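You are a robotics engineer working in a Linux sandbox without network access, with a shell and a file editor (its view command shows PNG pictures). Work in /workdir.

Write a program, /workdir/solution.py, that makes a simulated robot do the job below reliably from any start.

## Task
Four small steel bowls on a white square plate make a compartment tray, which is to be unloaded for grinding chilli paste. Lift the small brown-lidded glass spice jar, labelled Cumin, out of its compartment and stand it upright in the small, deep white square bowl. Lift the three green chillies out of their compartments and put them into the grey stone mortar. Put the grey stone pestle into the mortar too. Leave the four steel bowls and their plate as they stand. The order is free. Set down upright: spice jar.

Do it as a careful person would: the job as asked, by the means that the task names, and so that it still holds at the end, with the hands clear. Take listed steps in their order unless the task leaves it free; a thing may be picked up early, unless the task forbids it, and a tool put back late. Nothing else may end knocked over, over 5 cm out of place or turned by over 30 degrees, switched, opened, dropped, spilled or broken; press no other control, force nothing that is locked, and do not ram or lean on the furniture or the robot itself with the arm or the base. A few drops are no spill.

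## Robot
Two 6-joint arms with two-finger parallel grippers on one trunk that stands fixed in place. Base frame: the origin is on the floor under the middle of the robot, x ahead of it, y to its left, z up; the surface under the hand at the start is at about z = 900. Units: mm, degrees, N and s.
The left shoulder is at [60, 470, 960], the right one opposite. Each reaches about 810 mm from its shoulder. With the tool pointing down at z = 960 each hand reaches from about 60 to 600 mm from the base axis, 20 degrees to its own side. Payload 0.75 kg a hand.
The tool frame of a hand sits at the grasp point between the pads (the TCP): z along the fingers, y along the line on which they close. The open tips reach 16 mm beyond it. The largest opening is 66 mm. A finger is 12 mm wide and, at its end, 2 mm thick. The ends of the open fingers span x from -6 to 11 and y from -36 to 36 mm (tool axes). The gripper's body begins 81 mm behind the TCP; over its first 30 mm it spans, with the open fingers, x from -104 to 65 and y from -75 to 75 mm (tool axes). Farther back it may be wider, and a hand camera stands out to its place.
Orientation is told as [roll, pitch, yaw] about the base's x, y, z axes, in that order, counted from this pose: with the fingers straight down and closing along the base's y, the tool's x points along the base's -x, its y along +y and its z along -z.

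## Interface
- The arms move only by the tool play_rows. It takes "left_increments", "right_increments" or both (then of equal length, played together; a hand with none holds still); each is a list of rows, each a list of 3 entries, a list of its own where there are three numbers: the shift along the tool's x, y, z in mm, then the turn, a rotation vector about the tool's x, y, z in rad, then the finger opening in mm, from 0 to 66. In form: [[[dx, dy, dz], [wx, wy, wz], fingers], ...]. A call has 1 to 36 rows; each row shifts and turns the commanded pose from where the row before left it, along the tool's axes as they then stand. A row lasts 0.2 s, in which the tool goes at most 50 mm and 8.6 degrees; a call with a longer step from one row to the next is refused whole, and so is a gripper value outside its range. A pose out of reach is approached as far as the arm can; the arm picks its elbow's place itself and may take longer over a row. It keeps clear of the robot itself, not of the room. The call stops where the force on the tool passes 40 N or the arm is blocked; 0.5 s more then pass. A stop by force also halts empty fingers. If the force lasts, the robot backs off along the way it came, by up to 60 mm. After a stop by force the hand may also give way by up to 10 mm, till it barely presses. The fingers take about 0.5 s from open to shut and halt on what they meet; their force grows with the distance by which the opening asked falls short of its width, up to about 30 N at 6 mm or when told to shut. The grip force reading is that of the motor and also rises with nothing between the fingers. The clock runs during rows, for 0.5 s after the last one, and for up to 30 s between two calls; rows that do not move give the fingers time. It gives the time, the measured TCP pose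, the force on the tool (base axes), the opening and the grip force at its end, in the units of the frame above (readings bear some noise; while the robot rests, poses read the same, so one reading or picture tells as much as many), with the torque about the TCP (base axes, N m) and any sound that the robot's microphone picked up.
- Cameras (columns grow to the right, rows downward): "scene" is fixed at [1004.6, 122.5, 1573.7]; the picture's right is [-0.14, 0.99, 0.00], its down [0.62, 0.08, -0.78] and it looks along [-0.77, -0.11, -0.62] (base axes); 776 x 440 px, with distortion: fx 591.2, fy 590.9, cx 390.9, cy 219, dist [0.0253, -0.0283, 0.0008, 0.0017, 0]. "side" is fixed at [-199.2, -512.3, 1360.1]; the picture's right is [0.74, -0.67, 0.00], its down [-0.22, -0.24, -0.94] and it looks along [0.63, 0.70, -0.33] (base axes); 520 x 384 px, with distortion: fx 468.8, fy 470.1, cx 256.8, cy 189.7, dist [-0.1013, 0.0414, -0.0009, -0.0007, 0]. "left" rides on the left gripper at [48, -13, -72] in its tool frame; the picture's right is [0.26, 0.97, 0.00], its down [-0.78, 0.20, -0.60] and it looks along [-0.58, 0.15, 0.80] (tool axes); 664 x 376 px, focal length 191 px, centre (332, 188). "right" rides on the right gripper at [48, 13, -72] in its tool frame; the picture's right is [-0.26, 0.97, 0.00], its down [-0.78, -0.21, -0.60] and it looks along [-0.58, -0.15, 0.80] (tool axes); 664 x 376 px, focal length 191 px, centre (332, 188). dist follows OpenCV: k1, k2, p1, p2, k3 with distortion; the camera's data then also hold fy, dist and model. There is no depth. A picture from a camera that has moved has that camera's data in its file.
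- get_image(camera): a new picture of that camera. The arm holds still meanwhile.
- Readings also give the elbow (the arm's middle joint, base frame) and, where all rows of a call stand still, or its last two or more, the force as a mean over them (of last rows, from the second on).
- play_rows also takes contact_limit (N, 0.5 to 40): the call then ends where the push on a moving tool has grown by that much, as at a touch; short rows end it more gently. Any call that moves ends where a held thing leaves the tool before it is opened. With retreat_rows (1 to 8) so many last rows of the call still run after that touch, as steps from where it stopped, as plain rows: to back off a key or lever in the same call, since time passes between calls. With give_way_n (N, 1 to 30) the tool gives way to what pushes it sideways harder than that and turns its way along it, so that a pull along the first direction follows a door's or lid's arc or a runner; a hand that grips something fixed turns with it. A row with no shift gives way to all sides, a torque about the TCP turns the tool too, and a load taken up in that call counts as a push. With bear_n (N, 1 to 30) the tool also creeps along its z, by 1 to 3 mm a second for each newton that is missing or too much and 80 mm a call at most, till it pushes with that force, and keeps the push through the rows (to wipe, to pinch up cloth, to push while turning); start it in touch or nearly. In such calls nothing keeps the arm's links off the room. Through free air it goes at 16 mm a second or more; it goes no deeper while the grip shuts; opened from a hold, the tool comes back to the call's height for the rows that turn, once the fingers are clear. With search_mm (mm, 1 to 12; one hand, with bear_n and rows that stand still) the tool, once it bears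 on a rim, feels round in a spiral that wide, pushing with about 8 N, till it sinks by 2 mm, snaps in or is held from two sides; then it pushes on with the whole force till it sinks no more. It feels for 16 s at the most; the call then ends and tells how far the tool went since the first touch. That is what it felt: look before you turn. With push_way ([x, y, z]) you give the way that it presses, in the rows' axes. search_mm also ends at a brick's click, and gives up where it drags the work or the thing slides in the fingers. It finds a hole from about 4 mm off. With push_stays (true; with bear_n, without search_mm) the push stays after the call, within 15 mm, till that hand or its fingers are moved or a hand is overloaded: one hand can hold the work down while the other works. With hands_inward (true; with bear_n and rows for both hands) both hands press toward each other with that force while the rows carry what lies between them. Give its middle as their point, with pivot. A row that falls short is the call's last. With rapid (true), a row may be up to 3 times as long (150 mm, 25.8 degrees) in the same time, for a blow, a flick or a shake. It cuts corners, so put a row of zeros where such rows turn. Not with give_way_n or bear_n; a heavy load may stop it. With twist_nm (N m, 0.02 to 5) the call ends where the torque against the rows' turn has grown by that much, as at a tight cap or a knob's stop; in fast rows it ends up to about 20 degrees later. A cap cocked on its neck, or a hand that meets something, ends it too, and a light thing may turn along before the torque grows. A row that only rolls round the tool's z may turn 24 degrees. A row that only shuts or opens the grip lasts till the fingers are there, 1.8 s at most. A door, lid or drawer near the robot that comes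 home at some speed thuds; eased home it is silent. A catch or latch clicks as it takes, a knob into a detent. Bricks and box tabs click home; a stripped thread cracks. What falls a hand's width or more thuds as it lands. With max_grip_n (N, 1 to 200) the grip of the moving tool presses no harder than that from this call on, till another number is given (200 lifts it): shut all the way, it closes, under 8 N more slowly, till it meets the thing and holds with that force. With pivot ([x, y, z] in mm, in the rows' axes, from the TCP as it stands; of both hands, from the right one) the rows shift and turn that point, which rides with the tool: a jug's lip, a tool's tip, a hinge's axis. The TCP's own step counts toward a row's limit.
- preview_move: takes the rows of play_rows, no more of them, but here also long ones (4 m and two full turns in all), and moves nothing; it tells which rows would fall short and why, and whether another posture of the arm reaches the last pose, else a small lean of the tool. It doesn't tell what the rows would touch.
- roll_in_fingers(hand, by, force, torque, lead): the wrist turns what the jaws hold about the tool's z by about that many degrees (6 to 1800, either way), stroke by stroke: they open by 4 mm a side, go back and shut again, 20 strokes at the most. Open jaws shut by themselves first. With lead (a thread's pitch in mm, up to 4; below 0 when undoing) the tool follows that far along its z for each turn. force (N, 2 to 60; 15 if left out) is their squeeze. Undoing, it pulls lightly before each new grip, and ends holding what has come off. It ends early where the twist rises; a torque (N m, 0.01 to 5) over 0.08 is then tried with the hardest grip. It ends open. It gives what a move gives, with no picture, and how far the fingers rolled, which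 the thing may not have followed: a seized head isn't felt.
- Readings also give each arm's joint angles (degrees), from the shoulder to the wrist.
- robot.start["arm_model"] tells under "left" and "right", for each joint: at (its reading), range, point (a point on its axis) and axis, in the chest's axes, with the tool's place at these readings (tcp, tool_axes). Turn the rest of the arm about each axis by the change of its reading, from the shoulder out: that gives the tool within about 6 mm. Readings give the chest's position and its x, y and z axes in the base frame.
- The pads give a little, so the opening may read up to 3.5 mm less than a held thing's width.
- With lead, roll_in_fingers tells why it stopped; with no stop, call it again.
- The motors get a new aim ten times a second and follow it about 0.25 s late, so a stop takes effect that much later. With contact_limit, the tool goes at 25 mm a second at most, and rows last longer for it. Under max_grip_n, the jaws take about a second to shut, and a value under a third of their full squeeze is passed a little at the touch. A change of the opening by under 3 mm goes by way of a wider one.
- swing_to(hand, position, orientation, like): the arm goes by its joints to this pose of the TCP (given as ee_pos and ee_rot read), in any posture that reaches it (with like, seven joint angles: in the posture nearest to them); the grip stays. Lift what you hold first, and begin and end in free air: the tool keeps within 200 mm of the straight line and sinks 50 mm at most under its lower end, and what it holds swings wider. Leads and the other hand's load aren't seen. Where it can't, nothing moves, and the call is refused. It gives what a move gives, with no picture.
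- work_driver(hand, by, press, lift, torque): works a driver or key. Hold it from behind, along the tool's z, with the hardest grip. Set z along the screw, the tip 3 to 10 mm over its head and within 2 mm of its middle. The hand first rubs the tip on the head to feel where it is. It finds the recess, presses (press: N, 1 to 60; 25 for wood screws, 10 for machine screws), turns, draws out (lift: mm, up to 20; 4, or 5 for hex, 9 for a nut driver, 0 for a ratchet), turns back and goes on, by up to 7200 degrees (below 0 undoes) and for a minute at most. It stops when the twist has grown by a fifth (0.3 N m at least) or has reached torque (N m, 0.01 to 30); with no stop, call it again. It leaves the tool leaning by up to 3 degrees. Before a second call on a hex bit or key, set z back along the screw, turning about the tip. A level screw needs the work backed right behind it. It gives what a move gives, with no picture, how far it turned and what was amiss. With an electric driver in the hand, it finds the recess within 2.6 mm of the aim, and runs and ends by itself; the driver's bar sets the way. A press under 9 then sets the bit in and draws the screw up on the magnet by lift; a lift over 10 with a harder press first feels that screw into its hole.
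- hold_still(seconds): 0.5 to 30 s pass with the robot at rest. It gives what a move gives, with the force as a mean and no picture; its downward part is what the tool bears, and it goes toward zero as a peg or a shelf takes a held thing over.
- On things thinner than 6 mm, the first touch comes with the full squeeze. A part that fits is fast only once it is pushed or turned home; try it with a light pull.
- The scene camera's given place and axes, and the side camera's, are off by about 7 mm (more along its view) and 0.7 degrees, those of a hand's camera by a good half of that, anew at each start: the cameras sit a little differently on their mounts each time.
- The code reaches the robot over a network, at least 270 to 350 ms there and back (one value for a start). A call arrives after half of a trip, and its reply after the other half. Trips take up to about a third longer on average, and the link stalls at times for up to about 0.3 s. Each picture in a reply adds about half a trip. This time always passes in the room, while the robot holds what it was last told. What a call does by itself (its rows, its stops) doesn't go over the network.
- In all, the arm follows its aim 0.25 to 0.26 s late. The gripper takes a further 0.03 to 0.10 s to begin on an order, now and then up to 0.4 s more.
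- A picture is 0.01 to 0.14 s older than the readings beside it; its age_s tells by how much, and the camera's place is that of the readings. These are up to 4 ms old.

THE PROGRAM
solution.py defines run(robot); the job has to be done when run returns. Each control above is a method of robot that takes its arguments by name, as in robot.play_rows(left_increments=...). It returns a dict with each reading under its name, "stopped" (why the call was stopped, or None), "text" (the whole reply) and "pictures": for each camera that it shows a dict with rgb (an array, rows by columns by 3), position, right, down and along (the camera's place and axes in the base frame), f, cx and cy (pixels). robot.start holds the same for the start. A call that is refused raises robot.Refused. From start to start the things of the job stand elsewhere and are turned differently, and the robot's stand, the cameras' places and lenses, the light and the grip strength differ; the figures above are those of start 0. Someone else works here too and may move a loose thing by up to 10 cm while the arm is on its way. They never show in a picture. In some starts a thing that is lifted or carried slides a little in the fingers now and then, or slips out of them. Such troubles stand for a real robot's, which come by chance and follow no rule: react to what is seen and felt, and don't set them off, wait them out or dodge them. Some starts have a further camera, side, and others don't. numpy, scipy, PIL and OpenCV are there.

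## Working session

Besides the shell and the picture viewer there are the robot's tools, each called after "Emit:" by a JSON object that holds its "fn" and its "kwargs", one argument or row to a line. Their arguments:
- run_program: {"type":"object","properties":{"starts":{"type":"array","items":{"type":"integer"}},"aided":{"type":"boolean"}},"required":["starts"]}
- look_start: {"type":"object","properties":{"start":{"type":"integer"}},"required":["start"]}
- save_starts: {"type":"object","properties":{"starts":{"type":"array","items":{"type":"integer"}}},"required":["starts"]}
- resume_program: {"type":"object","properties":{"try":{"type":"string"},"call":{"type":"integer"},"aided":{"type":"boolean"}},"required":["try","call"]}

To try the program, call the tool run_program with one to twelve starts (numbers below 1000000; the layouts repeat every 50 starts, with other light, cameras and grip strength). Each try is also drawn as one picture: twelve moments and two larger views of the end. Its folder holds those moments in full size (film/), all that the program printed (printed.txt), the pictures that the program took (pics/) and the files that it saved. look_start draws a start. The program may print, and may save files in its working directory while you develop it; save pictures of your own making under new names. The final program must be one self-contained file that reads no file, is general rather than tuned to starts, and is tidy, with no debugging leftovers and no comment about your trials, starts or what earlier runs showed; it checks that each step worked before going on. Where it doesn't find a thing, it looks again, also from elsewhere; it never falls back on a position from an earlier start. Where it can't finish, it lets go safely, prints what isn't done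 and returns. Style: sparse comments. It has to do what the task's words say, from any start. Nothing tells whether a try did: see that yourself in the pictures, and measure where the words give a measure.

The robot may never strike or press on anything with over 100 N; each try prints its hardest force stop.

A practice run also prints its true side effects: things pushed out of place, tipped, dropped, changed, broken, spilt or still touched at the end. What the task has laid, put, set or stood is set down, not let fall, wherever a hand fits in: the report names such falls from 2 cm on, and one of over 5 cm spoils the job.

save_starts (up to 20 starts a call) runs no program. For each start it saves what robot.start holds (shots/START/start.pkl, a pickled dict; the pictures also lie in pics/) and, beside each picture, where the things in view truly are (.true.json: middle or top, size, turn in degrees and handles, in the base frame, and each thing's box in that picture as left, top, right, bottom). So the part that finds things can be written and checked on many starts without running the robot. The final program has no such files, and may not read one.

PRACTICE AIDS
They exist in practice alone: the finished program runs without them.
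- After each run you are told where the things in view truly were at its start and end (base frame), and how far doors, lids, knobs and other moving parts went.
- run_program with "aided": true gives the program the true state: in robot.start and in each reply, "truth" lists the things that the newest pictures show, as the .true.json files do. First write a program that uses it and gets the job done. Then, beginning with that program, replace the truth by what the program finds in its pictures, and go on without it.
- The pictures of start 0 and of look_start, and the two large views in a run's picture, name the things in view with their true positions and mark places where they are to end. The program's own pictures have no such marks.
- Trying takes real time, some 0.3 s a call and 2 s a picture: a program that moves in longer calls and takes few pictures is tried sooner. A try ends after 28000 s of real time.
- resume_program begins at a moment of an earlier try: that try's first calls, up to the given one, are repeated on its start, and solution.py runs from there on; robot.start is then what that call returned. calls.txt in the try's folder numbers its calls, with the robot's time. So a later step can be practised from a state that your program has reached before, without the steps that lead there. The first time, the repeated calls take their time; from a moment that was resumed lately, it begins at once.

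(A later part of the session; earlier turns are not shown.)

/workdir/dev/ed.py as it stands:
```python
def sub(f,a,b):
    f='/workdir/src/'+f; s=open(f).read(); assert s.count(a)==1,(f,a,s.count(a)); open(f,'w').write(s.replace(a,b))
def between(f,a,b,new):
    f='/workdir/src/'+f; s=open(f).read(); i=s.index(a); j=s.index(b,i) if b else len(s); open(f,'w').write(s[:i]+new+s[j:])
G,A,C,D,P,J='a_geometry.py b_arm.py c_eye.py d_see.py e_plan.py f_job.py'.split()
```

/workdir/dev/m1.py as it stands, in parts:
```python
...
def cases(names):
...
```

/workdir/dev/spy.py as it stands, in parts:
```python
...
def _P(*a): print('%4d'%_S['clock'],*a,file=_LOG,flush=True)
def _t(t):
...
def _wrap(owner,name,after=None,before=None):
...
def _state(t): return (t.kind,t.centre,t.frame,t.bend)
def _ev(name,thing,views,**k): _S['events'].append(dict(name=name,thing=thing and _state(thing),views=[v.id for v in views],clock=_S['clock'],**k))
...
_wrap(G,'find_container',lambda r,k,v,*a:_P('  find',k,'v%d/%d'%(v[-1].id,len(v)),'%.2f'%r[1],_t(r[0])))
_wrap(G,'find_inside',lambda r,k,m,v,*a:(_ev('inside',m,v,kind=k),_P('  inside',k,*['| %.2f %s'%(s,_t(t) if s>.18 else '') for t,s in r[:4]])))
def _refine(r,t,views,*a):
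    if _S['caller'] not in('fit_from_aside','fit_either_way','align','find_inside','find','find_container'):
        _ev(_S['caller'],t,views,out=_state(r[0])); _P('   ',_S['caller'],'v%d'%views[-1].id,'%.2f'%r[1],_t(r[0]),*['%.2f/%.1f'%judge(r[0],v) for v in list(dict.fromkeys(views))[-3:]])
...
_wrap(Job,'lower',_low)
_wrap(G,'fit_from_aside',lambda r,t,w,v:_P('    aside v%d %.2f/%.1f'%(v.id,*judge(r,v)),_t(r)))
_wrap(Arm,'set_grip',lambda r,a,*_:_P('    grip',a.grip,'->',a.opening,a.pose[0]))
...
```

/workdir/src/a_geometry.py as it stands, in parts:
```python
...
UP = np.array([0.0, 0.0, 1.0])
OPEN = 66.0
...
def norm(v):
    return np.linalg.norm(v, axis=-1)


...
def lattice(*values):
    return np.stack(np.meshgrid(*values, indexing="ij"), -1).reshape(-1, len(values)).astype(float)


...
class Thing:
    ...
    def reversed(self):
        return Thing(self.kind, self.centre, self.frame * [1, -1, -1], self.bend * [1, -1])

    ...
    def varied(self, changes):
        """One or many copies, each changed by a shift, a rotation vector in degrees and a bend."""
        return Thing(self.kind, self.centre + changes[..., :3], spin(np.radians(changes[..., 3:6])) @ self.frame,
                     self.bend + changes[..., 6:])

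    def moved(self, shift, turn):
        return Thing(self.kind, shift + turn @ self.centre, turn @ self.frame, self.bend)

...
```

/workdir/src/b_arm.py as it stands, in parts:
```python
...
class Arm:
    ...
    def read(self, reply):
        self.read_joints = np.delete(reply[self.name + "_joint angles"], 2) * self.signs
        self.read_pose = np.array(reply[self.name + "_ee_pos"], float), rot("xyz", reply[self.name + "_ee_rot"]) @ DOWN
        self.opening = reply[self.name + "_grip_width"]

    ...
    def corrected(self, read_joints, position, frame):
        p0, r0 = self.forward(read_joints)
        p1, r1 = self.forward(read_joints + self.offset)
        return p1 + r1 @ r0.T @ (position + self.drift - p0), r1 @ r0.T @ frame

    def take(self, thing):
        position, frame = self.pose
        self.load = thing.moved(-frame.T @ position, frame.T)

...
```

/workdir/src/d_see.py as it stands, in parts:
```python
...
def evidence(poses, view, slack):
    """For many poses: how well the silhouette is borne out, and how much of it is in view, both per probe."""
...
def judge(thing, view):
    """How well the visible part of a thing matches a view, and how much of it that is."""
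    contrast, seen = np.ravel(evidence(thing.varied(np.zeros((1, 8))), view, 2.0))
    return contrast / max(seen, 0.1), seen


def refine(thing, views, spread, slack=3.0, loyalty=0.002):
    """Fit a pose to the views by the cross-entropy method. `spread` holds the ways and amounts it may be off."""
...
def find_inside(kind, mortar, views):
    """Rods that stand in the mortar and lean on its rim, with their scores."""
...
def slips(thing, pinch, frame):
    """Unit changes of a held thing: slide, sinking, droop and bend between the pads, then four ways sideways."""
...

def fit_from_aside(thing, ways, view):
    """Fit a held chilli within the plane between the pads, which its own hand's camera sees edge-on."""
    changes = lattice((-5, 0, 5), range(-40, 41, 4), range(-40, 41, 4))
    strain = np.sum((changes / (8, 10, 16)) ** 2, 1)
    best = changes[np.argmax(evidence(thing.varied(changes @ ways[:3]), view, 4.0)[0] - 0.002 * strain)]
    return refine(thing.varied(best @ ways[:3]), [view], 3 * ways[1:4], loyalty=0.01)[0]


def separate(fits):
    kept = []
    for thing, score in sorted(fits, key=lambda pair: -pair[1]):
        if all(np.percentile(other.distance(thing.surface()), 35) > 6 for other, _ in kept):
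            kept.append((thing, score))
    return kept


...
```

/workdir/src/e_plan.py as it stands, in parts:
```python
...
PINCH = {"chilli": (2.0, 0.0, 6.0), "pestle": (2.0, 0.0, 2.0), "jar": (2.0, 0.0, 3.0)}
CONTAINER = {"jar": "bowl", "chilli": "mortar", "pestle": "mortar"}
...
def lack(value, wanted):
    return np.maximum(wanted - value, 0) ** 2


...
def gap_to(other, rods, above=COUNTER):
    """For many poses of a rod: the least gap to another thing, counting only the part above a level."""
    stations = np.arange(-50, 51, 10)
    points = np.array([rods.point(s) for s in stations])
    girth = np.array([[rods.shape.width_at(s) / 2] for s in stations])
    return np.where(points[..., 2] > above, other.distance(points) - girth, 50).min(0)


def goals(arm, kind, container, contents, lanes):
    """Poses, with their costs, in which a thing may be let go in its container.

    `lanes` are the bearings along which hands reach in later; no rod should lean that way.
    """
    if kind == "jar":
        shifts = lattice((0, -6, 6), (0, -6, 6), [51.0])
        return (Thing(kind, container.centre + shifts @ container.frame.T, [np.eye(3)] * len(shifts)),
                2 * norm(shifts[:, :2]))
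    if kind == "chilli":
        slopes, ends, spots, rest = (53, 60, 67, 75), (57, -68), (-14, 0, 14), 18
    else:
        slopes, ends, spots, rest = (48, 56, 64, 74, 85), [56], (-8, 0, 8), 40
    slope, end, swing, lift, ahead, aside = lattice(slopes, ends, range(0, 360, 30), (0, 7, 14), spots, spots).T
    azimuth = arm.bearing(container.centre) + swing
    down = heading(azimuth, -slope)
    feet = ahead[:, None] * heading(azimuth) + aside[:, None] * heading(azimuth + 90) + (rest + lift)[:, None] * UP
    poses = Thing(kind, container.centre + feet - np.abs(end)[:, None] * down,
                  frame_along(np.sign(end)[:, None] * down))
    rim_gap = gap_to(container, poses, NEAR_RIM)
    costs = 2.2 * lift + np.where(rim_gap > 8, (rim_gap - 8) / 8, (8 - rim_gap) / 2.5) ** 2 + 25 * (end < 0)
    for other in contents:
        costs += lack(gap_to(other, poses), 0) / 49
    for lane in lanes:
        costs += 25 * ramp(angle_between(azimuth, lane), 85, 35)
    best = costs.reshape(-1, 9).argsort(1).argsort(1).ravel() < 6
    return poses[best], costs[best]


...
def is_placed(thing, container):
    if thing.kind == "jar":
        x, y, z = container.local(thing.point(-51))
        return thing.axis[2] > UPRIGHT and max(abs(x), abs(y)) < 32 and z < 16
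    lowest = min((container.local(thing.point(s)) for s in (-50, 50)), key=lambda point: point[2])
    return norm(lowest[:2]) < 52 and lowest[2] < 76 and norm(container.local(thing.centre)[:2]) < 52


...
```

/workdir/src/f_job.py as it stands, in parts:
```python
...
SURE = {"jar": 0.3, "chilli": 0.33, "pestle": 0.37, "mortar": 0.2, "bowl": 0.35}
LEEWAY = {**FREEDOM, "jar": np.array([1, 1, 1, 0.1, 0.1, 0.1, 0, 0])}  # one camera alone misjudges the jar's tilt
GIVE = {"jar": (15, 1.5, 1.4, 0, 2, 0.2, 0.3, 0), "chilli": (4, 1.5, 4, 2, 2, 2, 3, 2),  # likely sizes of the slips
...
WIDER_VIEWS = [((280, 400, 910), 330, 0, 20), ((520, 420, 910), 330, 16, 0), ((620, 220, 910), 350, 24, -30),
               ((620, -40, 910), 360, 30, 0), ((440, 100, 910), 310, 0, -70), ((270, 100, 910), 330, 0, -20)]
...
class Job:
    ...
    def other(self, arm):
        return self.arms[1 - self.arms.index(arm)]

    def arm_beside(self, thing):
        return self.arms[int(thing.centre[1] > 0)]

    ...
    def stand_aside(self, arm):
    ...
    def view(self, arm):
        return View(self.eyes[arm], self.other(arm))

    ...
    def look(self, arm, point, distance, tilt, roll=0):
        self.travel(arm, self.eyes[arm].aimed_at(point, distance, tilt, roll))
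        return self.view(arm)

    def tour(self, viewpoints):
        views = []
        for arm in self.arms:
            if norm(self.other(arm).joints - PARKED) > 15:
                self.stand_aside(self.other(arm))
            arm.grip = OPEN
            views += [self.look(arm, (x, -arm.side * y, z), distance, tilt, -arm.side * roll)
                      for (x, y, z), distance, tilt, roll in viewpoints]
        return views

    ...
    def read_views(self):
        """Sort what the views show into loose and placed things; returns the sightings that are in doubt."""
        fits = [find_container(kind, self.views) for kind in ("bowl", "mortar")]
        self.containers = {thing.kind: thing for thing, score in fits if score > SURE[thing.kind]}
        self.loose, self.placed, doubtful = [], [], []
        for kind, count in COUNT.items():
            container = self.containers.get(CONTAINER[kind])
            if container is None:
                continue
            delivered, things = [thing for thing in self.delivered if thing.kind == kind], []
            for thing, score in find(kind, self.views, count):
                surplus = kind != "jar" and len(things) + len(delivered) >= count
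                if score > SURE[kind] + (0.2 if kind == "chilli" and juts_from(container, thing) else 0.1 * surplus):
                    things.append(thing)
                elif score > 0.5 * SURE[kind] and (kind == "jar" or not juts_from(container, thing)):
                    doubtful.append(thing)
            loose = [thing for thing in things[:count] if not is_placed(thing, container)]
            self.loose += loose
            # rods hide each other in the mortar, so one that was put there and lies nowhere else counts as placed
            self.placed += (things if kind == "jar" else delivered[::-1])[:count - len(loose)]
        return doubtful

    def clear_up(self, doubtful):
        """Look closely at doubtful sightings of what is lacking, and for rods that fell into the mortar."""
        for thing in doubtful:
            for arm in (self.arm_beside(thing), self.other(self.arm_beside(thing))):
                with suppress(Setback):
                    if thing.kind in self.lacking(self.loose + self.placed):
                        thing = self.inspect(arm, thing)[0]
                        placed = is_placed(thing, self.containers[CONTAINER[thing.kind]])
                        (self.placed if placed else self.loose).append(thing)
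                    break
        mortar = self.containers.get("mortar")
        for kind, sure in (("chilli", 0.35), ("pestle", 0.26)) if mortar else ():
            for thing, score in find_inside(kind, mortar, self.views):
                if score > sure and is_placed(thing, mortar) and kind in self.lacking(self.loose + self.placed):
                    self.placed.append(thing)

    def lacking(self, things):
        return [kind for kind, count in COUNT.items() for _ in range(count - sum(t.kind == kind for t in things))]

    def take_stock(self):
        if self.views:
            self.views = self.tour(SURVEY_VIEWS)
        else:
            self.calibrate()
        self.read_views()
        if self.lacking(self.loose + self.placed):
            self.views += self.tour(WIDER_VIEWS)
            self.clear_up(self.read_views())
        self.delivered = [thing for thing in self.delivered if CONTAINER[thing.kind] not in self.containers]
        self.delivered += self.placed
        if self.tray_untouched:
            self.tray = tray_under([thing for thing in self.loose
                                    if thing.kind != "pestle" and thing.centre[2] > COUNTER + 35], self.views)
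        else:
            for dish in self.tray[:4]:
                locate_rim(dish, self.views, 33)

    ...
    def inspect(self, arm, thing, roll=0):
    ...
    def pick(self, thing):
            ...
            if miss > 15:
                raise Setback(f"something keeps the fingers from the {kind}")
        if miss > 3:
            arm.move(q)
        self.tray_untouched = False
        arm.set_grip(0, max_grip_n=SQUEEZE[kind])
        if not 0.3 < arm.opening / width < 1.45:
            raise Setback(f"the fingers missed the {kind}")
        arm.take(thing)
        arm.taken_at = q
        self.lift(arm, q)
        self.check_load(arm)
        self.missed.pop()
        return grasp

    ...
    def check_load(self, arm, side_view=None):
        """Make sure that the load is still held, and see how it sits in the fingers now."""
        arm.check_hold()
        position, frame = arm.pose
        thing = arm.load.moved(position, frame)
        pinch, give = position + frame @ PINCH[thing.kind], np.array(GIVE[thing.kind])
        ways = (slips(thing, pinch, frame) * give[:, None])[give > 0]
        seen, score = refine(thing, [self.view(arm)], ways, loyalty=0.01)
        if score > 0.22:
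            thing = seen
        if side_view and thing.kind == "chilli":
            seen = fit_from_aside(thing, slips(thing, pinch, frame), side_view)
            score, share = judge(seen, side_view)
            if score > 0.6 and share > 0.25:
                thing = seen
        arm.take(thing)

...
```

```bash
cd /workdir/dev && python3 - <<'E'
from ed import *
between(D,'def fit_from_aside(','def separate(','''def fit_between_pads(thing, ways, views):
    """Fit a held rod within the plane between the pads, which its own hand's camera sees edge-on."""
    sinkings, droop = (range(-40, 41, 4), 16) if thing.kind == "chilli" else ([0], 24)
    changes = lattice((-5, 0, 5), sinkings, np.arange(-2.5 * droop, 2.6 * droop, 4))
    poses, strain = thing.varied(changes @ ways[:3]), np.sum((changes / (8, 10, droop)) ** 2, 1)
    best = changes[np.argmax(sum(evidence(poses, view, 4.0)[0] for view in views) - 0.002 * strain)]
    spread = 3 * (ways[1:4] if thing.kind == "chilli" else ways[[0, 2]])
    return refine(thing.varied(best @ ways[:3]), views, spread, loyalty=0.01)


''')
between(J,'''        seen, score = refine(thing, [self.view(arm)], ways, loyalty=0.01)''','''        arm.take(thing)

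    # placing''','''        own_view = self.view(arm)
        if side_view and thing.kind == "pestle":
            thing = fit_between_pads(thing, slips(thing, pinch, frame), [side_view, own_view])[0]
        else:
            seen, score = refine(thing, [own_view], ways, loyalty=0.01)
            thing = seen if score > 0.22 else thing
        if side_view and thing.kind == "chilli":
            seen = fit_between_pads(thing, slips(thing, pinch, frame), [side_view])[0]
            score, share = judge(seen, side_view)
            thing = seen if score > 0.6 and share > 0.25 else thing
''')
sub(P,'''[56], (-8, 0, 8), 40''','''[56], (-12, 0, 12), 40''')
sub(P,'''    for other in contents:
        costs += lack(gap_to(other, poses), 0) / 49
''','''    for other, height in product(contents, (0, 20, 40) if kind == "pestle" else [0]):  # met on the way down
        costs += lack(gap_to(other.moved(-height * UP, np.eye(3)), poses), 0) * (0.02 + height / 700)
''')
between(J,'''    def clear_up(self, doubtful):''','''    def lacking(self''','''    def clear_up(self, doubtful):
        """Look closely at doubtful sightings of what is lacking."""
        for thing in doubtful:
            for arm in (self.arm_beside(thing), self.other(self.arm_beside(thing))):
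                with suppress(Setback):
                    if thing.kind in self.lacking(self.loose + self.placed):
                        thing = self.inspect(arm, thing)[0]
                        placed = is_placed(thing, self.containers[CONTAINER[thing.kind]])
                        (self.placed if placed else self.loose).append(thing)
                    break

    def look_into(self, mortar):
        """See whether the rods that lie nowhere else are in the mortar, and how they have come to rest."""
        views = []
        for arm in reversed(self.arms):
            with suppress(Setback):
                views += self.close_views(arm, mortar.centre + 80 * UP)
            self.stand_aside(arm)
        for kind, sure in (("chilli", 0.38), ("pestle", 0.22)):
            count = self.lacking(self.loose).count(kind)
            fits = find_inside(kind, mortar, views + self.views) if count else []
            inside = [thing for thing, score in fits if score > sure and is_placed(thing, mortar)]
            if kind == "chilli":  # they hide each other, so one that was put in need not be seen
                inside += [thing for thing in self.placed if thing.kind == kind][len(inside):]
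            self.placed = [thing for thing in self.placed if thing.kind != kind] + inside[:count]

''')
sub(J,'''            # rods hide each other in the mortar, so one that was put there and lies nowhere else counts as placed
''','')
sub(J,'''[:count - len(loose)]
        return doubtful
''','''[:count - len(loose)]
        if "mortar" in self.containers and set(self.lacking(self.loose)) - {"jar"}:
            self.look_into(self.containers["mortar"])
        return doubtful
''')
sub(J,'''        arm.grip = OPEN
        views = [self.look(arm, thing.centre, 270, 36), self.look(arm, thing.centre, 260, 0, roll)]
''','''        views = self.close_views(arm, thing.centre, roll)
''')
sub(J,'''    def tour(self, viewpoints):''','''    def close_views(self, arm, point, roll=0):
        arm.grip = OPEN
        return [self.look(arm, point, 270, 36), self.look(arm, point, 260, 0, roll)]

    def tour(self, viewpoints):''')
E
python3 - <<'E'
s=open('spy.py').read()
s=s.replace("'fit_from_aside','fit_either_way'","'fit_between_pads','fit_either_way'")
s=s.replace("""_wrap(G,'fit_from_aside',lambda r,t,w,v:_P('    aside v%d %.2f/%.1f'%(v.id,*judge(r,v)),_t(r)))""","""_wrap(G,'fit_between_pads',lambda r,t,w,v:(_ev('aside',t,v,out=_state(r[0])),_P('    aside v%d %.2f %.2f/%.1f'%(v[0].id,r[1],*judge(r[0],v[0])),_t(r[0]))))""")
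open('spy.py','w').write(s)
E
export OMP_NUM_THREADS=1 OPENBLAS_NUM_THREADS=1; cat > m3.py <<'E'
from m1 import *
R=[]
for n,t,o,v,s,u in cases(sys.argv[1:]):
    p,f=v.eye.arm.corrected(v.read_joints,*v.read_pose); r,sc=fit_between_pads(t,slips(t,p+f@PINCH['pestle'],f),[s,v])
    R.append((sc,norm(o.centre-u['centre']),norm(r.centre-u['centre'])))
R=np.array(R); print(np.round(np.sort(R[:,0])*100).astype(int)); print(np.sort(R[:,1])); print(np.sort(R[:,2]))
E
(python3 m3.py $(sed -n 'p;n' all.txt) & python3 m3.py $(sed -n 'n;p' all.txt); wait); python3 p1.py 21 18
```

```text
[17 19 20 21 21 23 24 24 25 25 26 27 28 29 29 30 30 32 32 38 40 42]
[ 4.  4.  5.  5.  5.  7.  7.  8.  8.  8.  9.  9.  9.  9. 10. 10. 10. 11. 11. 11. 17. 17.]
[ 2.  3.  3.  4.  4.  5.  5.  5.  5.  7.  7.  7.  8.  8.  9.  9. 10. 11. 12. 12. 14. 18.]
[12 14 19 20 20 21 21 21 22 22 23 23 23 23 23 25 26 27 27 27 28 28 29 29 30 30 30 30 31 31 31 32 32 33 33 34 35 38 42 43]
[ 2.  3.  3.  4.  4.  4.  4.  4.  5.  5.  5.  5.  6.  6.  6.  6.  6.  6.  6.  7.  7.  7.  7.  8.  8.  8.  8.  8.  8.  9.  9.  9.  9.  9. 10. 10. 11. 13. 13. 16.]
[ 2.  3.  3.  3.  3.  4.  5.  5.  5.  5.  6.  6.  6.  6.  6.  6.  7.  7.  7.  7.  8.  8.  8.  8.  8.  8.  9.  9.  9.  9.  9.  9. 10. 11. 11. 11. 11. 12. 12. 14.]Traceback (most recent call last):
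  File "/workdir/dev/p1.py", line 12, in <module>
    J=layout(s); out='%d'%s; t0=time.process_time()
  File "/workdir/dev/p1.py", line 8, in layout
    J.tray=tray_under([t for t in J.loose if t.kind!='pestle'],[])
           ~~~~~~~~~~^^^^^^^^^^^^^^^^^^^^^^^^^^^^^^^^^^^^^^^^^^^^^
  File "/workdir/src/e_plan.py", line 18, in tray_under
    locate_rim(dish, views, 21)
    ~~~~~~~~~~^^^^^^^^^^^^^^^^^
  File "/workdir/src/d_see.py", line 134, in locate_rim
    scores = match(Thing(dish.kind, spots, [dish.frame] * len(spots)), views, 0.0)
  File "/workdir/src/d_see.py", line 87, in match
    contrast, seen = support(poses, views, slack)
    ^^^^^^^^^^^^^^
TypeError: cannot unpack non-iterable int object
```

```bash
cd /workdir/dev && python3 - <<'E'
from ed import *
sub(J,'''        if "mortar" in self.containers and set(self.lacking(self.loose)) - {"jar"}:
            self.look_into(self.containers["mortar"])
''','')
between(J,'''    def look_into(self, mortar):''','''    def lacking(self''','''    def look_into_mortar(self):
        """See whether the rods that lie nowhere else are in the mortar, and how they have come to rest."""
        if "mortar" not in self.containers:
            return
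        mortar, rods, views = self.containers["mortar"], [k for k in self.lacking(self.loose) if k != "jar"], []
        for arm in reversed(self.arms) if rods else ():
            with suppress(Setback):
                views += self.close_views(arm, mortar.centre + 80 * UP)
            self.stand_aside(arm)
        for kind in dict.fromkeys(rods):
            inside = [thing for thing, score in find_inside(kind, mortar, views + self.views)
                      if score > SURE_INSIDE[kind] and is_placed(thing, mortar)]
            if kind == "chilli":  # they hide each other, so one that was put in need not be seen
                inside += [thing for thing in self.placed if thing.kind == kind][len(inside):]
            self.placed = [thing for thing in self.placed if thing.kind != kind] + inside[:rods.count(kind)]
        self.delivered = list(self.placed)

''')
between(J,'''        self.read_views()
        if self.lacking(self.loose + self.placed):''','''        if self.tray_untouched:''','''        self.read_views()
        if not self.lacking(self.loose + self.placed):
            self.look_into_mortar()
        if self.lacking(self.loose + self.placed):
            self.views += self.tour(WIDER_VIEWS)
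            self.clear_up(self.read_views())
            self.look_into_mortar()
''')
sub(J,'''LEEWAY = {''','''SURE_INSIDE = {"chilli": 0.38, "pestle": 0.22}
LEEWAY = {''')
E
sed -i "s/_P('  inside',k,\*\['| %.2f %s'%(s,_t(t) if s>.18/_P('  inside',k,*['| %.2f %s'%(s,_t(t) if s>.1/" spy.py
```

```text
(no output)
```

Emit:
{"fn": "run_program", "kwargs": {
  "starts": [271,410,423,306,416,318],
  "aided": true
}}

```text
start 271: the program ran to its end; ended at 1102 s after 388 calls; force stops 0; side effects: chilli broken; chilli was dropped, not set down; chilli was let fall 7 cm into its place; picture: runs/039_start271/film.png
truly, at the start (base frame, mm): spice jar middle [503.0, -123.0, 957.0], turned -90.0 degrees; square bowl middle [431.0, 48.0, 929.0], turned 124.0 degrees; chilli middle [503.0, -217.0, 949.0], turned -90.0 degrees; mortar middle [609.0, 53.0, 945.0], turned 79.0 degrees; chilli middle [597.0, -123.0, 949.0], turned -90.0 degrees; chilli middle [597.0, -217.0, 949.0], turned -90.0 degrees; pestle middle [510.0, 249.0, 919.0], turned -28.0 degrees; lid middle [503.0, -123.0, 1001.0], turned -90.0 degrees; small steel bowl middle [503.0, -217.0, 921.0], turned -90.0 degrees; small steel bowl middle [503.0, -123.0, 921.0], turned -90.0 degrees; square plate middle [550.0, -170.0, 908.0], turned -90.0 degrees; small steel bowl middle [597.0, -217.0, 921.0], turned -90.0 degrees; small steel bowl middle [597.0, -123.0, 921.0], turned -90.0 degrees
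truly, at the end (base frame, mm): spice jar middle [432.0, 52.0, 953.0], turned -79.0 degrees; square bowl middle [431.0, 48.0, 929.0], turned 124.0 degrees; chilli middle [634.0, 45.0, 967.0], turned -132.0 degrees; mortar middle [609.0, 53.0, 945.0], turned 79.0 degrees; chilli middle [621.0, 76.0, 971.0], turned -159.0 degrees; chilli middle [599.0, 54.0, 958.0], turned -34.0 degrees; pestle middle [510.0, 249.0, 919.0], turned -28.0 degrees; small steel bowl middle [503.0, -217.0, 921.0], turned -90.0 degrees; peeled garlic clove middle [660.0, -478.0, 908.0]; lid middle [432.0, 52.0, 997.0], turned -79.0 degrees; garlic bowl middle [670.0, -480.0, 912.0], turned -90.0 degrees; peeled garlic clove middle [680.0, -481.0, 908.0]; small steel bowl middle [605.0, -231.0, 921.0], turned -103.0 degrees; mixer plug middle [710.0, -723.0, 1110.0], turned -180.0 degrees; square plate middle [550.0, -170.0, 908.0], turned -90.0 degrees; small steel bowl middle [503.0, -123.0, 921.0], turned -91.0 degrees
truly, parts that move: socket switch turns from -8 (shut) to 8 (open) degrees: 8 at the start, 8 to 8 on the way, 8 at the end
the chilli has slipped from the fingers
the chilli is not where it was seen
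no hand can take the chilli as it lies
no hand can take the chilli as it lies
no hand can take the chilli as it lies

start 410: the program ran to its end; ended at 654 s after 273 calls; force stops 0; side effects: chilli was let fall 3 cm into its place; picture: runs/039_start410/film.png
truly, at the start (base frame, mm): spice jar middle [453.0, -73.0, 957.0], turned -90.0 degrees; square bowl middle [370.0, 92.0, 929.0], turned 21.0 degrees; chilli middle [453.0, -167.0, 949.0], turned -90.0 degrees; mortar middle [538.0, 105.0, 945.0], turned 90.0 degrees; chilli middle [547.0, -73.0, 949.0], turned -90.0 degrees; chilli middle [547.0, -167.0, 949.0], turned -90.0 degrees; pestle middle [441.0, 277.0, 919.0], turned -159.0 degrees; lid middle [453.0, -73.0, 1001.0], turned -90.0 degrees; small steel bowl middle [453.0, -73.0, 921.0], turned -90.0 degrees; small steel bowl middle [453.0, -167.0, 921.0], turned -90.0 degrees; square plate middle [500.0, -120.0, 908.0], turned -90.0 degrees; small steel bowl middle [547.0, -73.0, 921.0], turned -90.0 degrees; small steel bowl middle [547.0, -167.0, 921.0], turned -90.0 degrees
truly, at the end (base frame, mm): spice jar middle [369.0, 93.0, 953.0], turned -86.0 degrees; square bowl middle [370.0, 92.0, 929.0], turned 21.0 degrees; chilli middle [513.0, 82.0, 971.0], turned 98.0 degrees; mortar middle [538.0, 104.0, 945.0], turned 91.0 degrees; chilli middle [557.0, 76.0, 970.0], turned -172.0 degrees; chilli middle [546.0, 91.0, 959.0], turned 171.0 degrees; pestle middle [565.0, 107.0, 983.0], turned 160.0 degrees; socket switch middle [582.0, -680.0, 1109.0], turned to 8.0 degrees (shut -8.0, open 8.0); mixer plug middle [660.0, -673.0, 1110.0], turned 180.0 degrees; peeled garlic clove middle [610.0, -429.0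, 908.0]; garlic bowl middle [620.0, -430.0, 912.0], turned -90.0 degrees; peeled garlic clove middle [630.0, -431.0, 908.0]; small steel bowl middle [453.0, -167.0, 921.0], turned -90.0 degrees; lid middle [369.0, 93.0, 997.0], turned -86.0 degrees; chilli paste bowl middle [635.0, 297.0, 918.0], turned -90.0 degrees; small steel bowl middle [547.0, -167.0, 921.0], turned -90.0 degrees
truly, parts that move: socket switch turns from -8 (shut) to 8 (open) degrees: 8 at the start, 8 to 8 on the way, 8 at the end; top right counter unit drawer slides from 0 (shut) to 475 (open) mm: 0 at the start, 0 to 0 on the way, 0 at the end; top left counter unit drawer slides from 0 (shut) to 475 (open) mm: 0 at the start, 0 to 0 on the way, 0 at the end
the pestle has moved

start 423: the program ran to its end; ended at 768 s after 315 calls; force stops 0; side effects: none; picture: runs/039_start423/film.png
truly, at the start (base frame, mm): spice jar middle [453.0, -173.0, 957.0], turned -90.0 degrees; square bowl middle [372.0, 22.0, 929.0], turned 111.0 degrees; chilli middle [453.0, -267.0, 949.0], turned -90.0 degrees; mortar middle [574.0, -2.0, 945.0], turned 4.0 degrees; chilli middle [547.0, -173.0, 949.0], turned -90.0 degrees; chilli middle [547.0, -267.0, 949.0], turned -90.0 degrees; pestle middle [464.0, 289.0, 919.0], turned 111.0 degrees; lid middle [453.0, -173.0, 1001.0], turned -90.0 degrees; small steel bowl middle [453.0, -173.0, 921.0], turned -90.0 degrees; small steel bowl middle [453.0, -267.0, 921.0], turned -90.0 degrees; square plate middle [500.0, -220.0, 908.0], turned -90.0 degrees; small steel bowl middle [547.0, -173.0, 921.0], turned -90.0 degrees; small steel bowl middle [547.0, -267.0, 921.0], turned -90.0 degrees
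truly, at the end (base frame, mm): spice jar middle [372.0, 21.0, 953.0], turned -70.0 degrees; square bowl middle [372.0, 22.0, 929.0], turned 111.0 degrees; chilli middle [554.0, 23.0, 974.0], turned -108.0 degrees; mortar middle [574.0, -2.0, 945.0], turned 4.0 degrees; chilli middle [573.0, 20.0, 965.0], turned -151.0 degrees; chilli middle [605.0, 15.0, 975.0], turned -150.0 degrees; pestle middle [567.0, -14.0, 999.0], turned -29.0 degrees; small steel bowl middle [453.0, -267.0, 921.0], turned -91.0 degrees; peeled garlic clove middle [610.0, -528.0, 908.0]; small steel bowl middle [547.0, -267.0, 921.0], turned -90.0 degrees; garlic bowl middle [620.0, -530.0, 912.0], turned -90.0 degrees; peeled garlic clove middle [630.0, -531.0, 908.0]; socket switch middle [582.0, -780.0, 1109.0], turned to 8.0 degrees (shut -8.0, open 8.0); square plate middle [500.0, -220.0, 908.0], turned -90.0 degrees; small steel bowl middle [453.0, -174.0, 921.0], turned -93.0 degrees; measuring jug middle [700.0, 535.0, 972.0], turned -110.0 degrees
truly, parts that move: top left counter unit drawer slides from 0 (shut) to 475 (open) mm: 0 at the start, 0 to 0 on the way, 0 at the end; socket switch turns from -8 (shut) to 8 (open) degrees: 8 at the start, 8 to 8 on the way, 8 at the end
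the pestle has moved
Not done: a pestle is not known to be in the mortar.

start 306: the program ran to its end; ended at 1103 s after 438 calls; force stops 0; side effects: none; picture: runs/039_start306/film.png
truly, at the start (base frame, mm): spice jar middle [403.0, -123.0, 957.0], turned -90.0 degrees; square bowl middle [324.0, 28.0, 929.0], turned 179.0 degrees; chilli middle [403.0, -217.0, 949.0], turned -90.0 degrees; mortar middle [496.0, 78.0, 945.0], turned 34.0 degrees; chilli middle [497.0, -123.0, 949.0], turned -90.0 degrees; chilli middle [497.0, -217.0, 949.0], turned -90.0 degrees; pestle middle [388.0, 295.0, 919.0], turned -176.0 degrees; lid middle [403.0, -123.0, 1001.0], turned -90.0 degrees; small steel bowl middle [403.0, -123.0, 921.0], turned -90.0 degrees; small steel bowl middle [403.0, -217.0, 921.0], turned -90.0 degrees; square plate middle [450.0, -170.0, 908.0], turned -90.0 degrees; small steel bowl middle [497.0, -123.0, 921.0], turned -90.0 degrees; small steel bowl middle [497.0, -217.0, 921.0], turned -90.0 degrees; measuring jug middle [650.0, 585.0, 972.0], turned -110.0 degrees; chilli paste bowl middle [585.0, 247.0, 918.0], turned -90.0 degrees
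truly, at the end (base frame, mm): spice jar middle [326.0, 28.0, 953.0], turned -73.0 degrees; square bowl middle [324.0, 28.0, 929.0], turned 179.0 degrees; chilli middle [517.0, 75.0, 961.0], turned -131.0 degrees; mortar middle [496.0, 78.0, 945.0], turned 34.0 degrees; chilli middle [498.0, 100.0, 969.0], turned -136.0 degrees; chilli middle [518.0, 96.0, 972.0], turned -132.0 degrees; pestle middle [365.0, 232.0, 918.0], turned 149.0 degrees; lid middle [326.0, 28.0, 997.0], turned -73.0 degrees; chilli paste bowl middle [585.0, 247.0, 918.0], turned -90.0 degrees; small steel bowl middle [403.0, -123.0, 921.0], turned -90.0 degrees; small steel bowl middle [497.0, -123.0, 921.0], turned -90.0 degrees; square plate middle [645.0, 306.0, 908.0], turned -85.0 degrees; small steel bowl middle [403.0, -217.0, 921.0], turned -90.0 degrees; square plate middle [450.0, -170.0, 908.0], turned -90.0 degrees; small steel bowl middle [497.0, -217.0, 921.0], turned -90.0 degrees; top left counter unit drawer middle [503.0, 595.0, 779.0], slid to 0.0 (shut 0.0, open 475.0)
truly, parts that move: socket switch turns from -8 (shut) to 8 (open) degrees: 8 at the start, 8 to 8 on the way, 8 at the end; top right counter unit drawer slides from 0 (shut) to 475 (open) mm: 0 at the start, 0 to 0 on the way, 0 at the end; top left counter unit drawer slides from 0 (shut) to 475 (open) mm: 0 at the start, 0 to 0 on the way, 0 at the end
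the pestle has moved
the left hand cannot bring the pestle into the mortar
the left hand cannot bring the pestle into the mortar
the left hand cannot bring the pestle into the mortar
the left hand cannot bring the pestle into the mortar
the left hand cannot bring the pestle into the mortar
the left hand cannot bring the pestle into the mortar

start 416: the program ran to its end; ended at 843 s after 343 calls; force stops 0; side effects: none; picture: runs/039_start416/film.png
truly, at the start (base frame, mm): spice jar middle [453.0, -73.0, 957.0], turned -90.0 degrees; square bowl middle [376.0, 117.0, 929.0], turned 82.0 degrees; chilli middle [453.0, -167.0, 949.0], turned -90.0 degrees; mortar middle [553.0, 117.0, 945.0], turned 111.0 degrees; chilli middle [547.0, -73.0, 949.0], turned -90.0 degrees; chilli middle [547.0, -167.0, 949.0], turned -90.0 degrees; pestle middle [463.0, 314.0, 919.0], turned -141.0 degrees; lid middle [453.0, -73.0, 1001.0], turned -90.0 degrees; small steel bowl middle [453.0, -167.0, 921.0], turned -90.0 degrees; small steel bowl middle [453.0, -73.0, 921.0], turned -90.0 degrees; square plate middle [500.0, -120.0, 908.0], turned -90.0 degrees; small steel bowl middle [547.0, -167.0, 921.0], turned -90.0 degrees; small steel bowl middle [547.0, -73.0, 921.0], turned -90.0 degrees
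truly, at the end (base frame, mm): spice jar middle [383.0, 110.0, 953.0], turned -91.0 degrees; square bowl middle [376.0, 117.0, 929.0], turned 82.0 degrees; chilli middle [546.0, 81.0, 980.0], turned 56.0 degrees; mortar middle [553.0, 117.0, 945.0], turned 111.0 degrees; chilli middle [538.0, 114.0, 961.0], turned -117.0 degrees; chilli middle [572.0, 82.0, 984.0], turned -35.0 degrees; pestle middle [565.0, 125.0, 999.0], turned -37.0 degrees; mixer plug middle [660.0, -673.0, 1110.0], turned 180.0 degrees; peeled garlic clove middle [610.0, -429.0, 908.0]; garlic bowl middle [620.0, -430.0, 912.0], turned -90.0 degrees; peeled garlic clove middle [630.0, -431.0, 908.0]; lid middle [383.0, 110.0, 997.0], turned -91.0 degrees; small steel bowl middle [453.0, -167.0, 921.0], turned -91.0 degrees; chilli paste bowl middle [635.0, 297.0, 918.0], turned -90.0 degrees; measuring jug middle [700.0, 635.0, 972.0], turned -110.0 degrees; small steel bowl middle [547.0, -167.0, 921.0], turned -92.0 degrees
truly, parts that move: socket switch turns from -8 (shut) to 8 (open) degrees: 8 at the start, 8 to 8 on the way, 8 at the end; top right counter unit drawer slides from 0 (shut) to 475 (open) mm: 0 at the start, 0 to 0 on the way, 0 at the end; top left counter unit drawer slides from 0 (shut) to 475 (open) mm: 0 at the start, 0 to 0 on the way, 0 at the end
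no hand can take the pestle as it lies
Not done: a pestle is not known to be in the mortar.

start 318: the program ran to its end; ended at 562 s after 235 calls; force stops 0; side effects: none; picture: runs/039_start318/film.png
truly, at the start (base frame, mm): spice jar middle [403.0, -223.0, 957.0], turned -90.0 degrees; square bowl middle [318.0, -38.0, 929.0], turned 80.0 degrees; chilli middle [403.0, -317.0, 949.0], turned -90.0 degrees; mortar middle [517.0, -75.0, 945.0], turned 4.0 degrees; chilli middle [497.0, -223.0, 949.0], turned -90.0 degrees; chilli middle [497.0, -317.0, 949.0], turned -90.0 degrees; pestle middle [415.0, 170.0, 919.0], turned 117.0 degrees; lid middle [403.0, -223.0, 1001.0], turned -90.0 degrees; small steel bowl middle [403.0, -223.0, 921.0], turned -90.0 degrees; small steel bowl middle [403.0, -317.0, 921.0], turned -90.0 degrees; square plate middle [450.0, -270.0, 908.0], turned -90.0 degrees; small steel bowl middle [497.0, -223.0, 921.0], turned -90.0 degrees; small steel bowl middle [497.0, -317.0, 921.0], turned -90.0 degrees; measuring jug middle [650.0, 485.0, 972.0], turned -110.0 degrees; top left counter unit drawer middle [503.0, 495.0, 779.0], slid to 0.0 (shut 0.0, open 475.0)
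truly, at the end (base frame, mm): spice jar middle [321.0, -34.0, 953.0], turned -67.0 degrees; square bowl middle [318.0, -38.0, 929.0], turned 80.0 degrees; chilli middle [522.0, -45.0, 970.0], turned -142.0 degrees; mortar middle [517.0, -75.0, 945.0], turned 3.0 degrees; chilli middle [539.0, -78.0, 962.0], turned 47.0 degrees; chilli middle [540.0, -48.0, 976.0], turned -140.0 degrees; pestle middle [498.0, -56.0, 988.0], turned -71.0 degrees; small steel bowl middle [403.0, -317.0, 921.0], turned -90.0 degrees; small steel bowl middle [497.0, -317.0, 921.0], turned -90.0 degrees; square plate middle [450.0, -270.0, 908.0], turned -90.0 degrees; peeled garlic clove middle [560.0, -579.0, 908.0]; small steel bowl middle [403.0, -223.0, 921.0], turned -90.0 degrees; garlic bowl middle [570.0, -580.0, 912.0], turned -90.0 degrees; measuring jug middle [650.0, 485.0, 972.0], turned -110.0 degrees; peeled garlic clove middle [580.0, -581.0, 908.0]; small steel bowl middle [496.0, -223.0, 921.0], turned -90.0 degrees
truly, parts that move: top left counter unit drawer slides from 0 (shut) to 475 (open) mm: 0 at the start, 0 to 0 on the way, 0 at the end; top right counter unit drawer slides from 0 (shut) to 475 (open) mm: 0 at the start, 0 to 0 on the way, 0 at the end
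```

```bash
cd /workdir; n=$(ls runs | tail -1 | cut -c1-3); dev/S $n; dev/R $n; grep -h "inside" runs/${n}_*/log.txt | sed -E 's/(chilli|pestle)\([^)]*\)//g; s/ y-?[0-9]+ t[0-9]+ z[0-9-]+//g'
```

```text
== 039_start271 8 picks, down: 4.3 4.8 25.6 7.9 
 230 NUDGE [ 597. -217.] [ 4. -2. -8.] call 93 ['pick', 'move', 'trace', 'play_rows']
 234 NUDGE [ 601. -219.] [ 4. -11. -3.] call 95 ['transfer', 'pick', 'set_grip', 'play_rows']
 261 SETBACK the chilli has slipped from the fingers
 491 SETBACK the chilli is not where it was seen
 660 SETBACK no hand can take the chilli as it lies
 851 SETBACK no hand can take the chilli as it lies
1041 SETBACK no hand can take the chilli as it lies

== 039_start306 9 picks, down: 3.8 11. 10.2 6.8 1.1 2.1 4. 
 436 MOVED pestle [45. 41. -1.] yaw -176.0 165.0 v69
 436 SETBACK the pestle has moved
 649 SETBACK the left hand cannot bring the pestle into the mortar
 649 SETBACK the left hand cannot bring the pestle into the mortar
 807 SETBACK the left hand cannot bring the pestle into the mortar
 807 SETBACK the left hand cannot bring the pestle into the mortar
 965 SETBACK the left hand cannot bring the pestle into the mortar
 965 SETBACK the left hand cannot bring the pestle into the mortar

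== 039_start318 5 picks, down: 4.7 6.8 3.3 9.2 21. 16.9 
s[3 4 953]903 c[5 30 970]918 c[22 -3 962]917 c[23 27 976]920 p[-19 19 988]926 
== 039_start410 6 picks, down: 8.2 3.7 7.9 2.2 6.6 
 415 SETBACK the pestle has moved
 433 MOVED pestle [-25. 85. -2.] yaw -160.0 -171.0 v66
s[-1 1 953]903 c[-25 -22 971]915 c[19 -28 970]918 c[8 -13 959]911 p[27 3 983]916 
== 039_start416 6 picks, down: 6.6 6.8 1.7 44. 4.9 2.5 
 650 SETBACK no hand can take the pestle as it lies
 792 SETBACK the pestle is not where it was seen
 798 SETBACK the pestle is not where it was seen
 807 SETBACK the pestle is not where it was seen
 807 SETBACK the left hand cannot look that far
s[7 -7 953]903 c[-7 -36 980]918 c[-15 -3 961]915 c[19 -35 984]922 p[12 8 999]923 
== 039_start423 6 picks, down: 5. 11.3 7.7 10.5 7.7 
 410 MOVED pestle [ 12. -91. 0.] yaw 111.0 114.0 v65
 410 SETBACK the pestle has moved
 428 MOVED pestle [-5. -2. 0.] yaw 114.0 114.0 v66
 720 SETBACK the pestle is not where it was seen
 730 SETBACK the pestle is not where it was seen
s[0 -1 953]903 c[-20 25 974]927 c[-1 22 965]916 c[31 17 975]921 p[-7 -12 999]923 
039_start271: L 4[-4 -0 -10] z925;Rc[14 4 -16];L 25[-3 6 14] z922;Rc[1 52 -78];L 7[-2 -7 -5] z928;Rc[14 3 -23];
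039_start306: L 11[-7 -5 -2] z921;Rc[11 10 -8];L 10[-5 6 4] z917;Rc[2 2 -9];L 6[-5 -6 -5] z920;Rc[7 1 -21];L 1[-6 5 8] z892;Rp[0 -1 -2];L 2[-19 12 6] z890;Rp[0 -2 -1];L 4[-12 7 3] z892;Rp[0 -1 -2];
039_start318: L 6[-4 -6 -3] z920;Rc[1 1 -1];L 3[5 -0 -8] z925;Rc[2 -12 -26];L 9[1 -4 -3] z919;Rc[6 9 -9];L 20[6 -1 -9] z943;L 16[9 1 -13] z940;Rp[-20 24 -10];
039_start410: L 3[-3 1 -2] z923;Rc[9 -6 -26];L 7[-3 6 -9] z933;Rc[6 -4 -31];L 2[5 1 -13] z926;Rc[-9 -15 -11];L 6[-4 -1 -2] z920;Rp[24 -12 -16];
039_start416: L 6[-3 -2 0] z922;Rc[3 -2 1];L 1[0 4 1] z924;Rc[-5 -10 -5];L 44[6 4 -9] z963;L 4[10 6 -13] z927;Rc[-4 -5 -10];L 2[-8 4 -6] z922;Rp[-3 -5 0];
039_start423: L 11[1 -4 -1] z921;Rc[17 11 -9];L 7[0 1 -4] z922;Rc[14 -3 -22];L 10[7 -4 -6] z932;Rc[0 3 -10];L 7[3 -1 -0] z922;Rp[5 4 0];
 361   inside chilli | 0.80  az-154 el-45 err[3,5,3] | 0.60  az-28 el-38 err[6,0,2] | 0.39  az-15 el-35 err[-19,7,10]
 660   inside chilli | 0.75  az-154 el-45 err[2,5,3] | 0.36  az-23 el-40 err[-20,6,8] | 0.27  az20 el-37 err[-6,12,12]
 851   inside chilli | 0.75  az-154 el-45 err[2,5,3] | 0.35  az-23 el-41 err[-21,6,8] | 0.29  az37 el-29 err[-15,-18,8]
1041   inside chilli | 0.74  az-154 el-45 err[2,4,3] | 0.36  az-23 el-40 err[-19,6,8] | 0.29  az37 el-29 err[-15,-18,9]
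 411   inside chilli | 0.51  az-117 el-40 err[6,-9,3] | 0.44  az-139 el-42 err[-1,8,13] | 0.21  az-31 el-54 err[-35,-6,14] | 0.18  az43 el-40 err[-22,-25,-3]
 606   inside chilli | 0.54  az-135 el-47 err[-6,2,-1] | 0.51  az-116 el-40 err[6,-8,3] | 0.22  az68 el-35 err[-24,-28,0]
 766   inside chilli | 0.51  az-116 el-40 err[6,-8,3] | 0.41  az-139 el-42 err[-1,8,13] | 0.26  az46 el-39 err[-31,-36,26] | 0.19  az43 el-40 err[-22,-24,-3]
 924   inside chilli | 0.50  az-117 el-40 err[6,-9,2] | 0.40  az-140 el-42 err[0,9,13] | 0.23  az-25 el-50 err[-21,-12,-5] | 0.18  az43 el-39 err[-21,-25,-3]
1081   inside chilli | 0.49  az-116 el-41 err[6,-8,3] | 0.42  az-135 el-44 err[-2,7,11] | 0.19  az44 el-39 err[-22,-26,-2]
 397   inside chilli | 0.50  az-158 el-28 err[-4,-1,12] | 0.49  az-137 el-31 err[0,-9,8] | 0.36  az42 el-52 err[-42,2,11] | 0.29  az31 el-41 err[-17,-11,2]
 553   inside chilli | 0.38  az41 el-49 err[-31,-28,-6] | 0.21  az-116 el-41 err[15,-11,4]
 553   inside pestle | 0.33  az-24 el-58 err[7,9,1] | 0.32  az-75 el-33 err[6,-1,1]
 390   inside chilli | 0.43  az-152 el-27 err[-6,9,9] | 0.41  az36 el-59 err[14,4,-12] | 0.35  az-34 el-53 err[5,12,-6] | 0.31  az32 el-57 err[7,12,-2]
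 506   inside chilli | 0.43  az-152 el-27 err[-6,9,9] | 0.38  az25 el-60 err[11,9,-8] | 0.35  az-33 el-53 err[4,13,-6] | 0.26  az60 el-39 err[12,6,1]
 645   inside chilli | 0.64  az178 el-42 err[-3,3,7] | 0.45  az38 el-73 err[5,-5,-1] | 0.27  az43 el-37 err[-11,7,3] | 0.24  az-39 el-56 err[-26,35,37]
 645   inside pestle | 0.35  az161 el-43 err[-3,3,4]
 414   inside chilli | 0.56  az164 el-72 err[-4,-3,-1] | 0.51  az67 el-62 err[0,1,-9] | 0.49  az-55 el-37 err[-5,6,-1] | 0.48  az32 el-54 err[-6,-11,4]
 553   inside chilli | 0.52  az149 el-59 err[14,3,-6] | 0.48  az92 el-52 err[-3,5,-7] | 0.43  az-50 el-39 err[-9,2,6] | 0.31  az47 el-33 err[0,-11,15]
 553   inside pestle | 0.18  az160 el-51 err[15,-9,-14] | 0.13  az-121 el-47 err[21,18,3]
 650   inside chilli | 0.57  az44 el-68 err[1,-5,-5] | 0.55  az153 el-64 err[-11,1,-11] | 0.39  az-40 el-41 err[-10,-3,7]
 831   inside chilli | 0.55  az43 el-68 err[2,-4,-7] | 0.55  az163 el-70 err[-6,-2,-3] | 0.42  az-40 el-39 err[-8,-4,5]
 831   inside pestle | 0.13  az158 el-50 err[15,-9,-12] | 0.10 
 385   inside chilli | 0.61  az-148 el-46 err[4,0,5] | 0.37  az-58 el-40 err[-8,-13,-7] | 0.33  az-19 el-31 err[-6,-3,3] | 0.32  az-78 el-42 err[-10,1,-1]
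 504   inside chilli | 0.61  az-149 el-46 err[4,-1,4] | 0.37  az-57 el-40 err[-7,-14,-7] | 0.33  az-16 el-30 err[-4,-1,3] | 0.31  az-78 el-42 err[-10,1,-1]
 645   inside chilli | 0.36  az-25 el-33 err[-2,1,10] | 0.32  az-133 el-57 err[10,-5,-1] | 0.31  az-171 el-28 err[2,4,11]
 645   inside pestle | 0.15  az-144 el-28 err[37,26,-7] | 0.14  az141 el-40 err[34,-38,2]
 755   inside chilli | 0.34  az-149 el-49 err[4,0,4] | 0.33  az-20 el-30 err[-2,0,9] | 0.32  az-62 el-39 err[-1,10,17]
 755   inside pestle | 0.13  az-140 el-27 err[38,23,-7]
```

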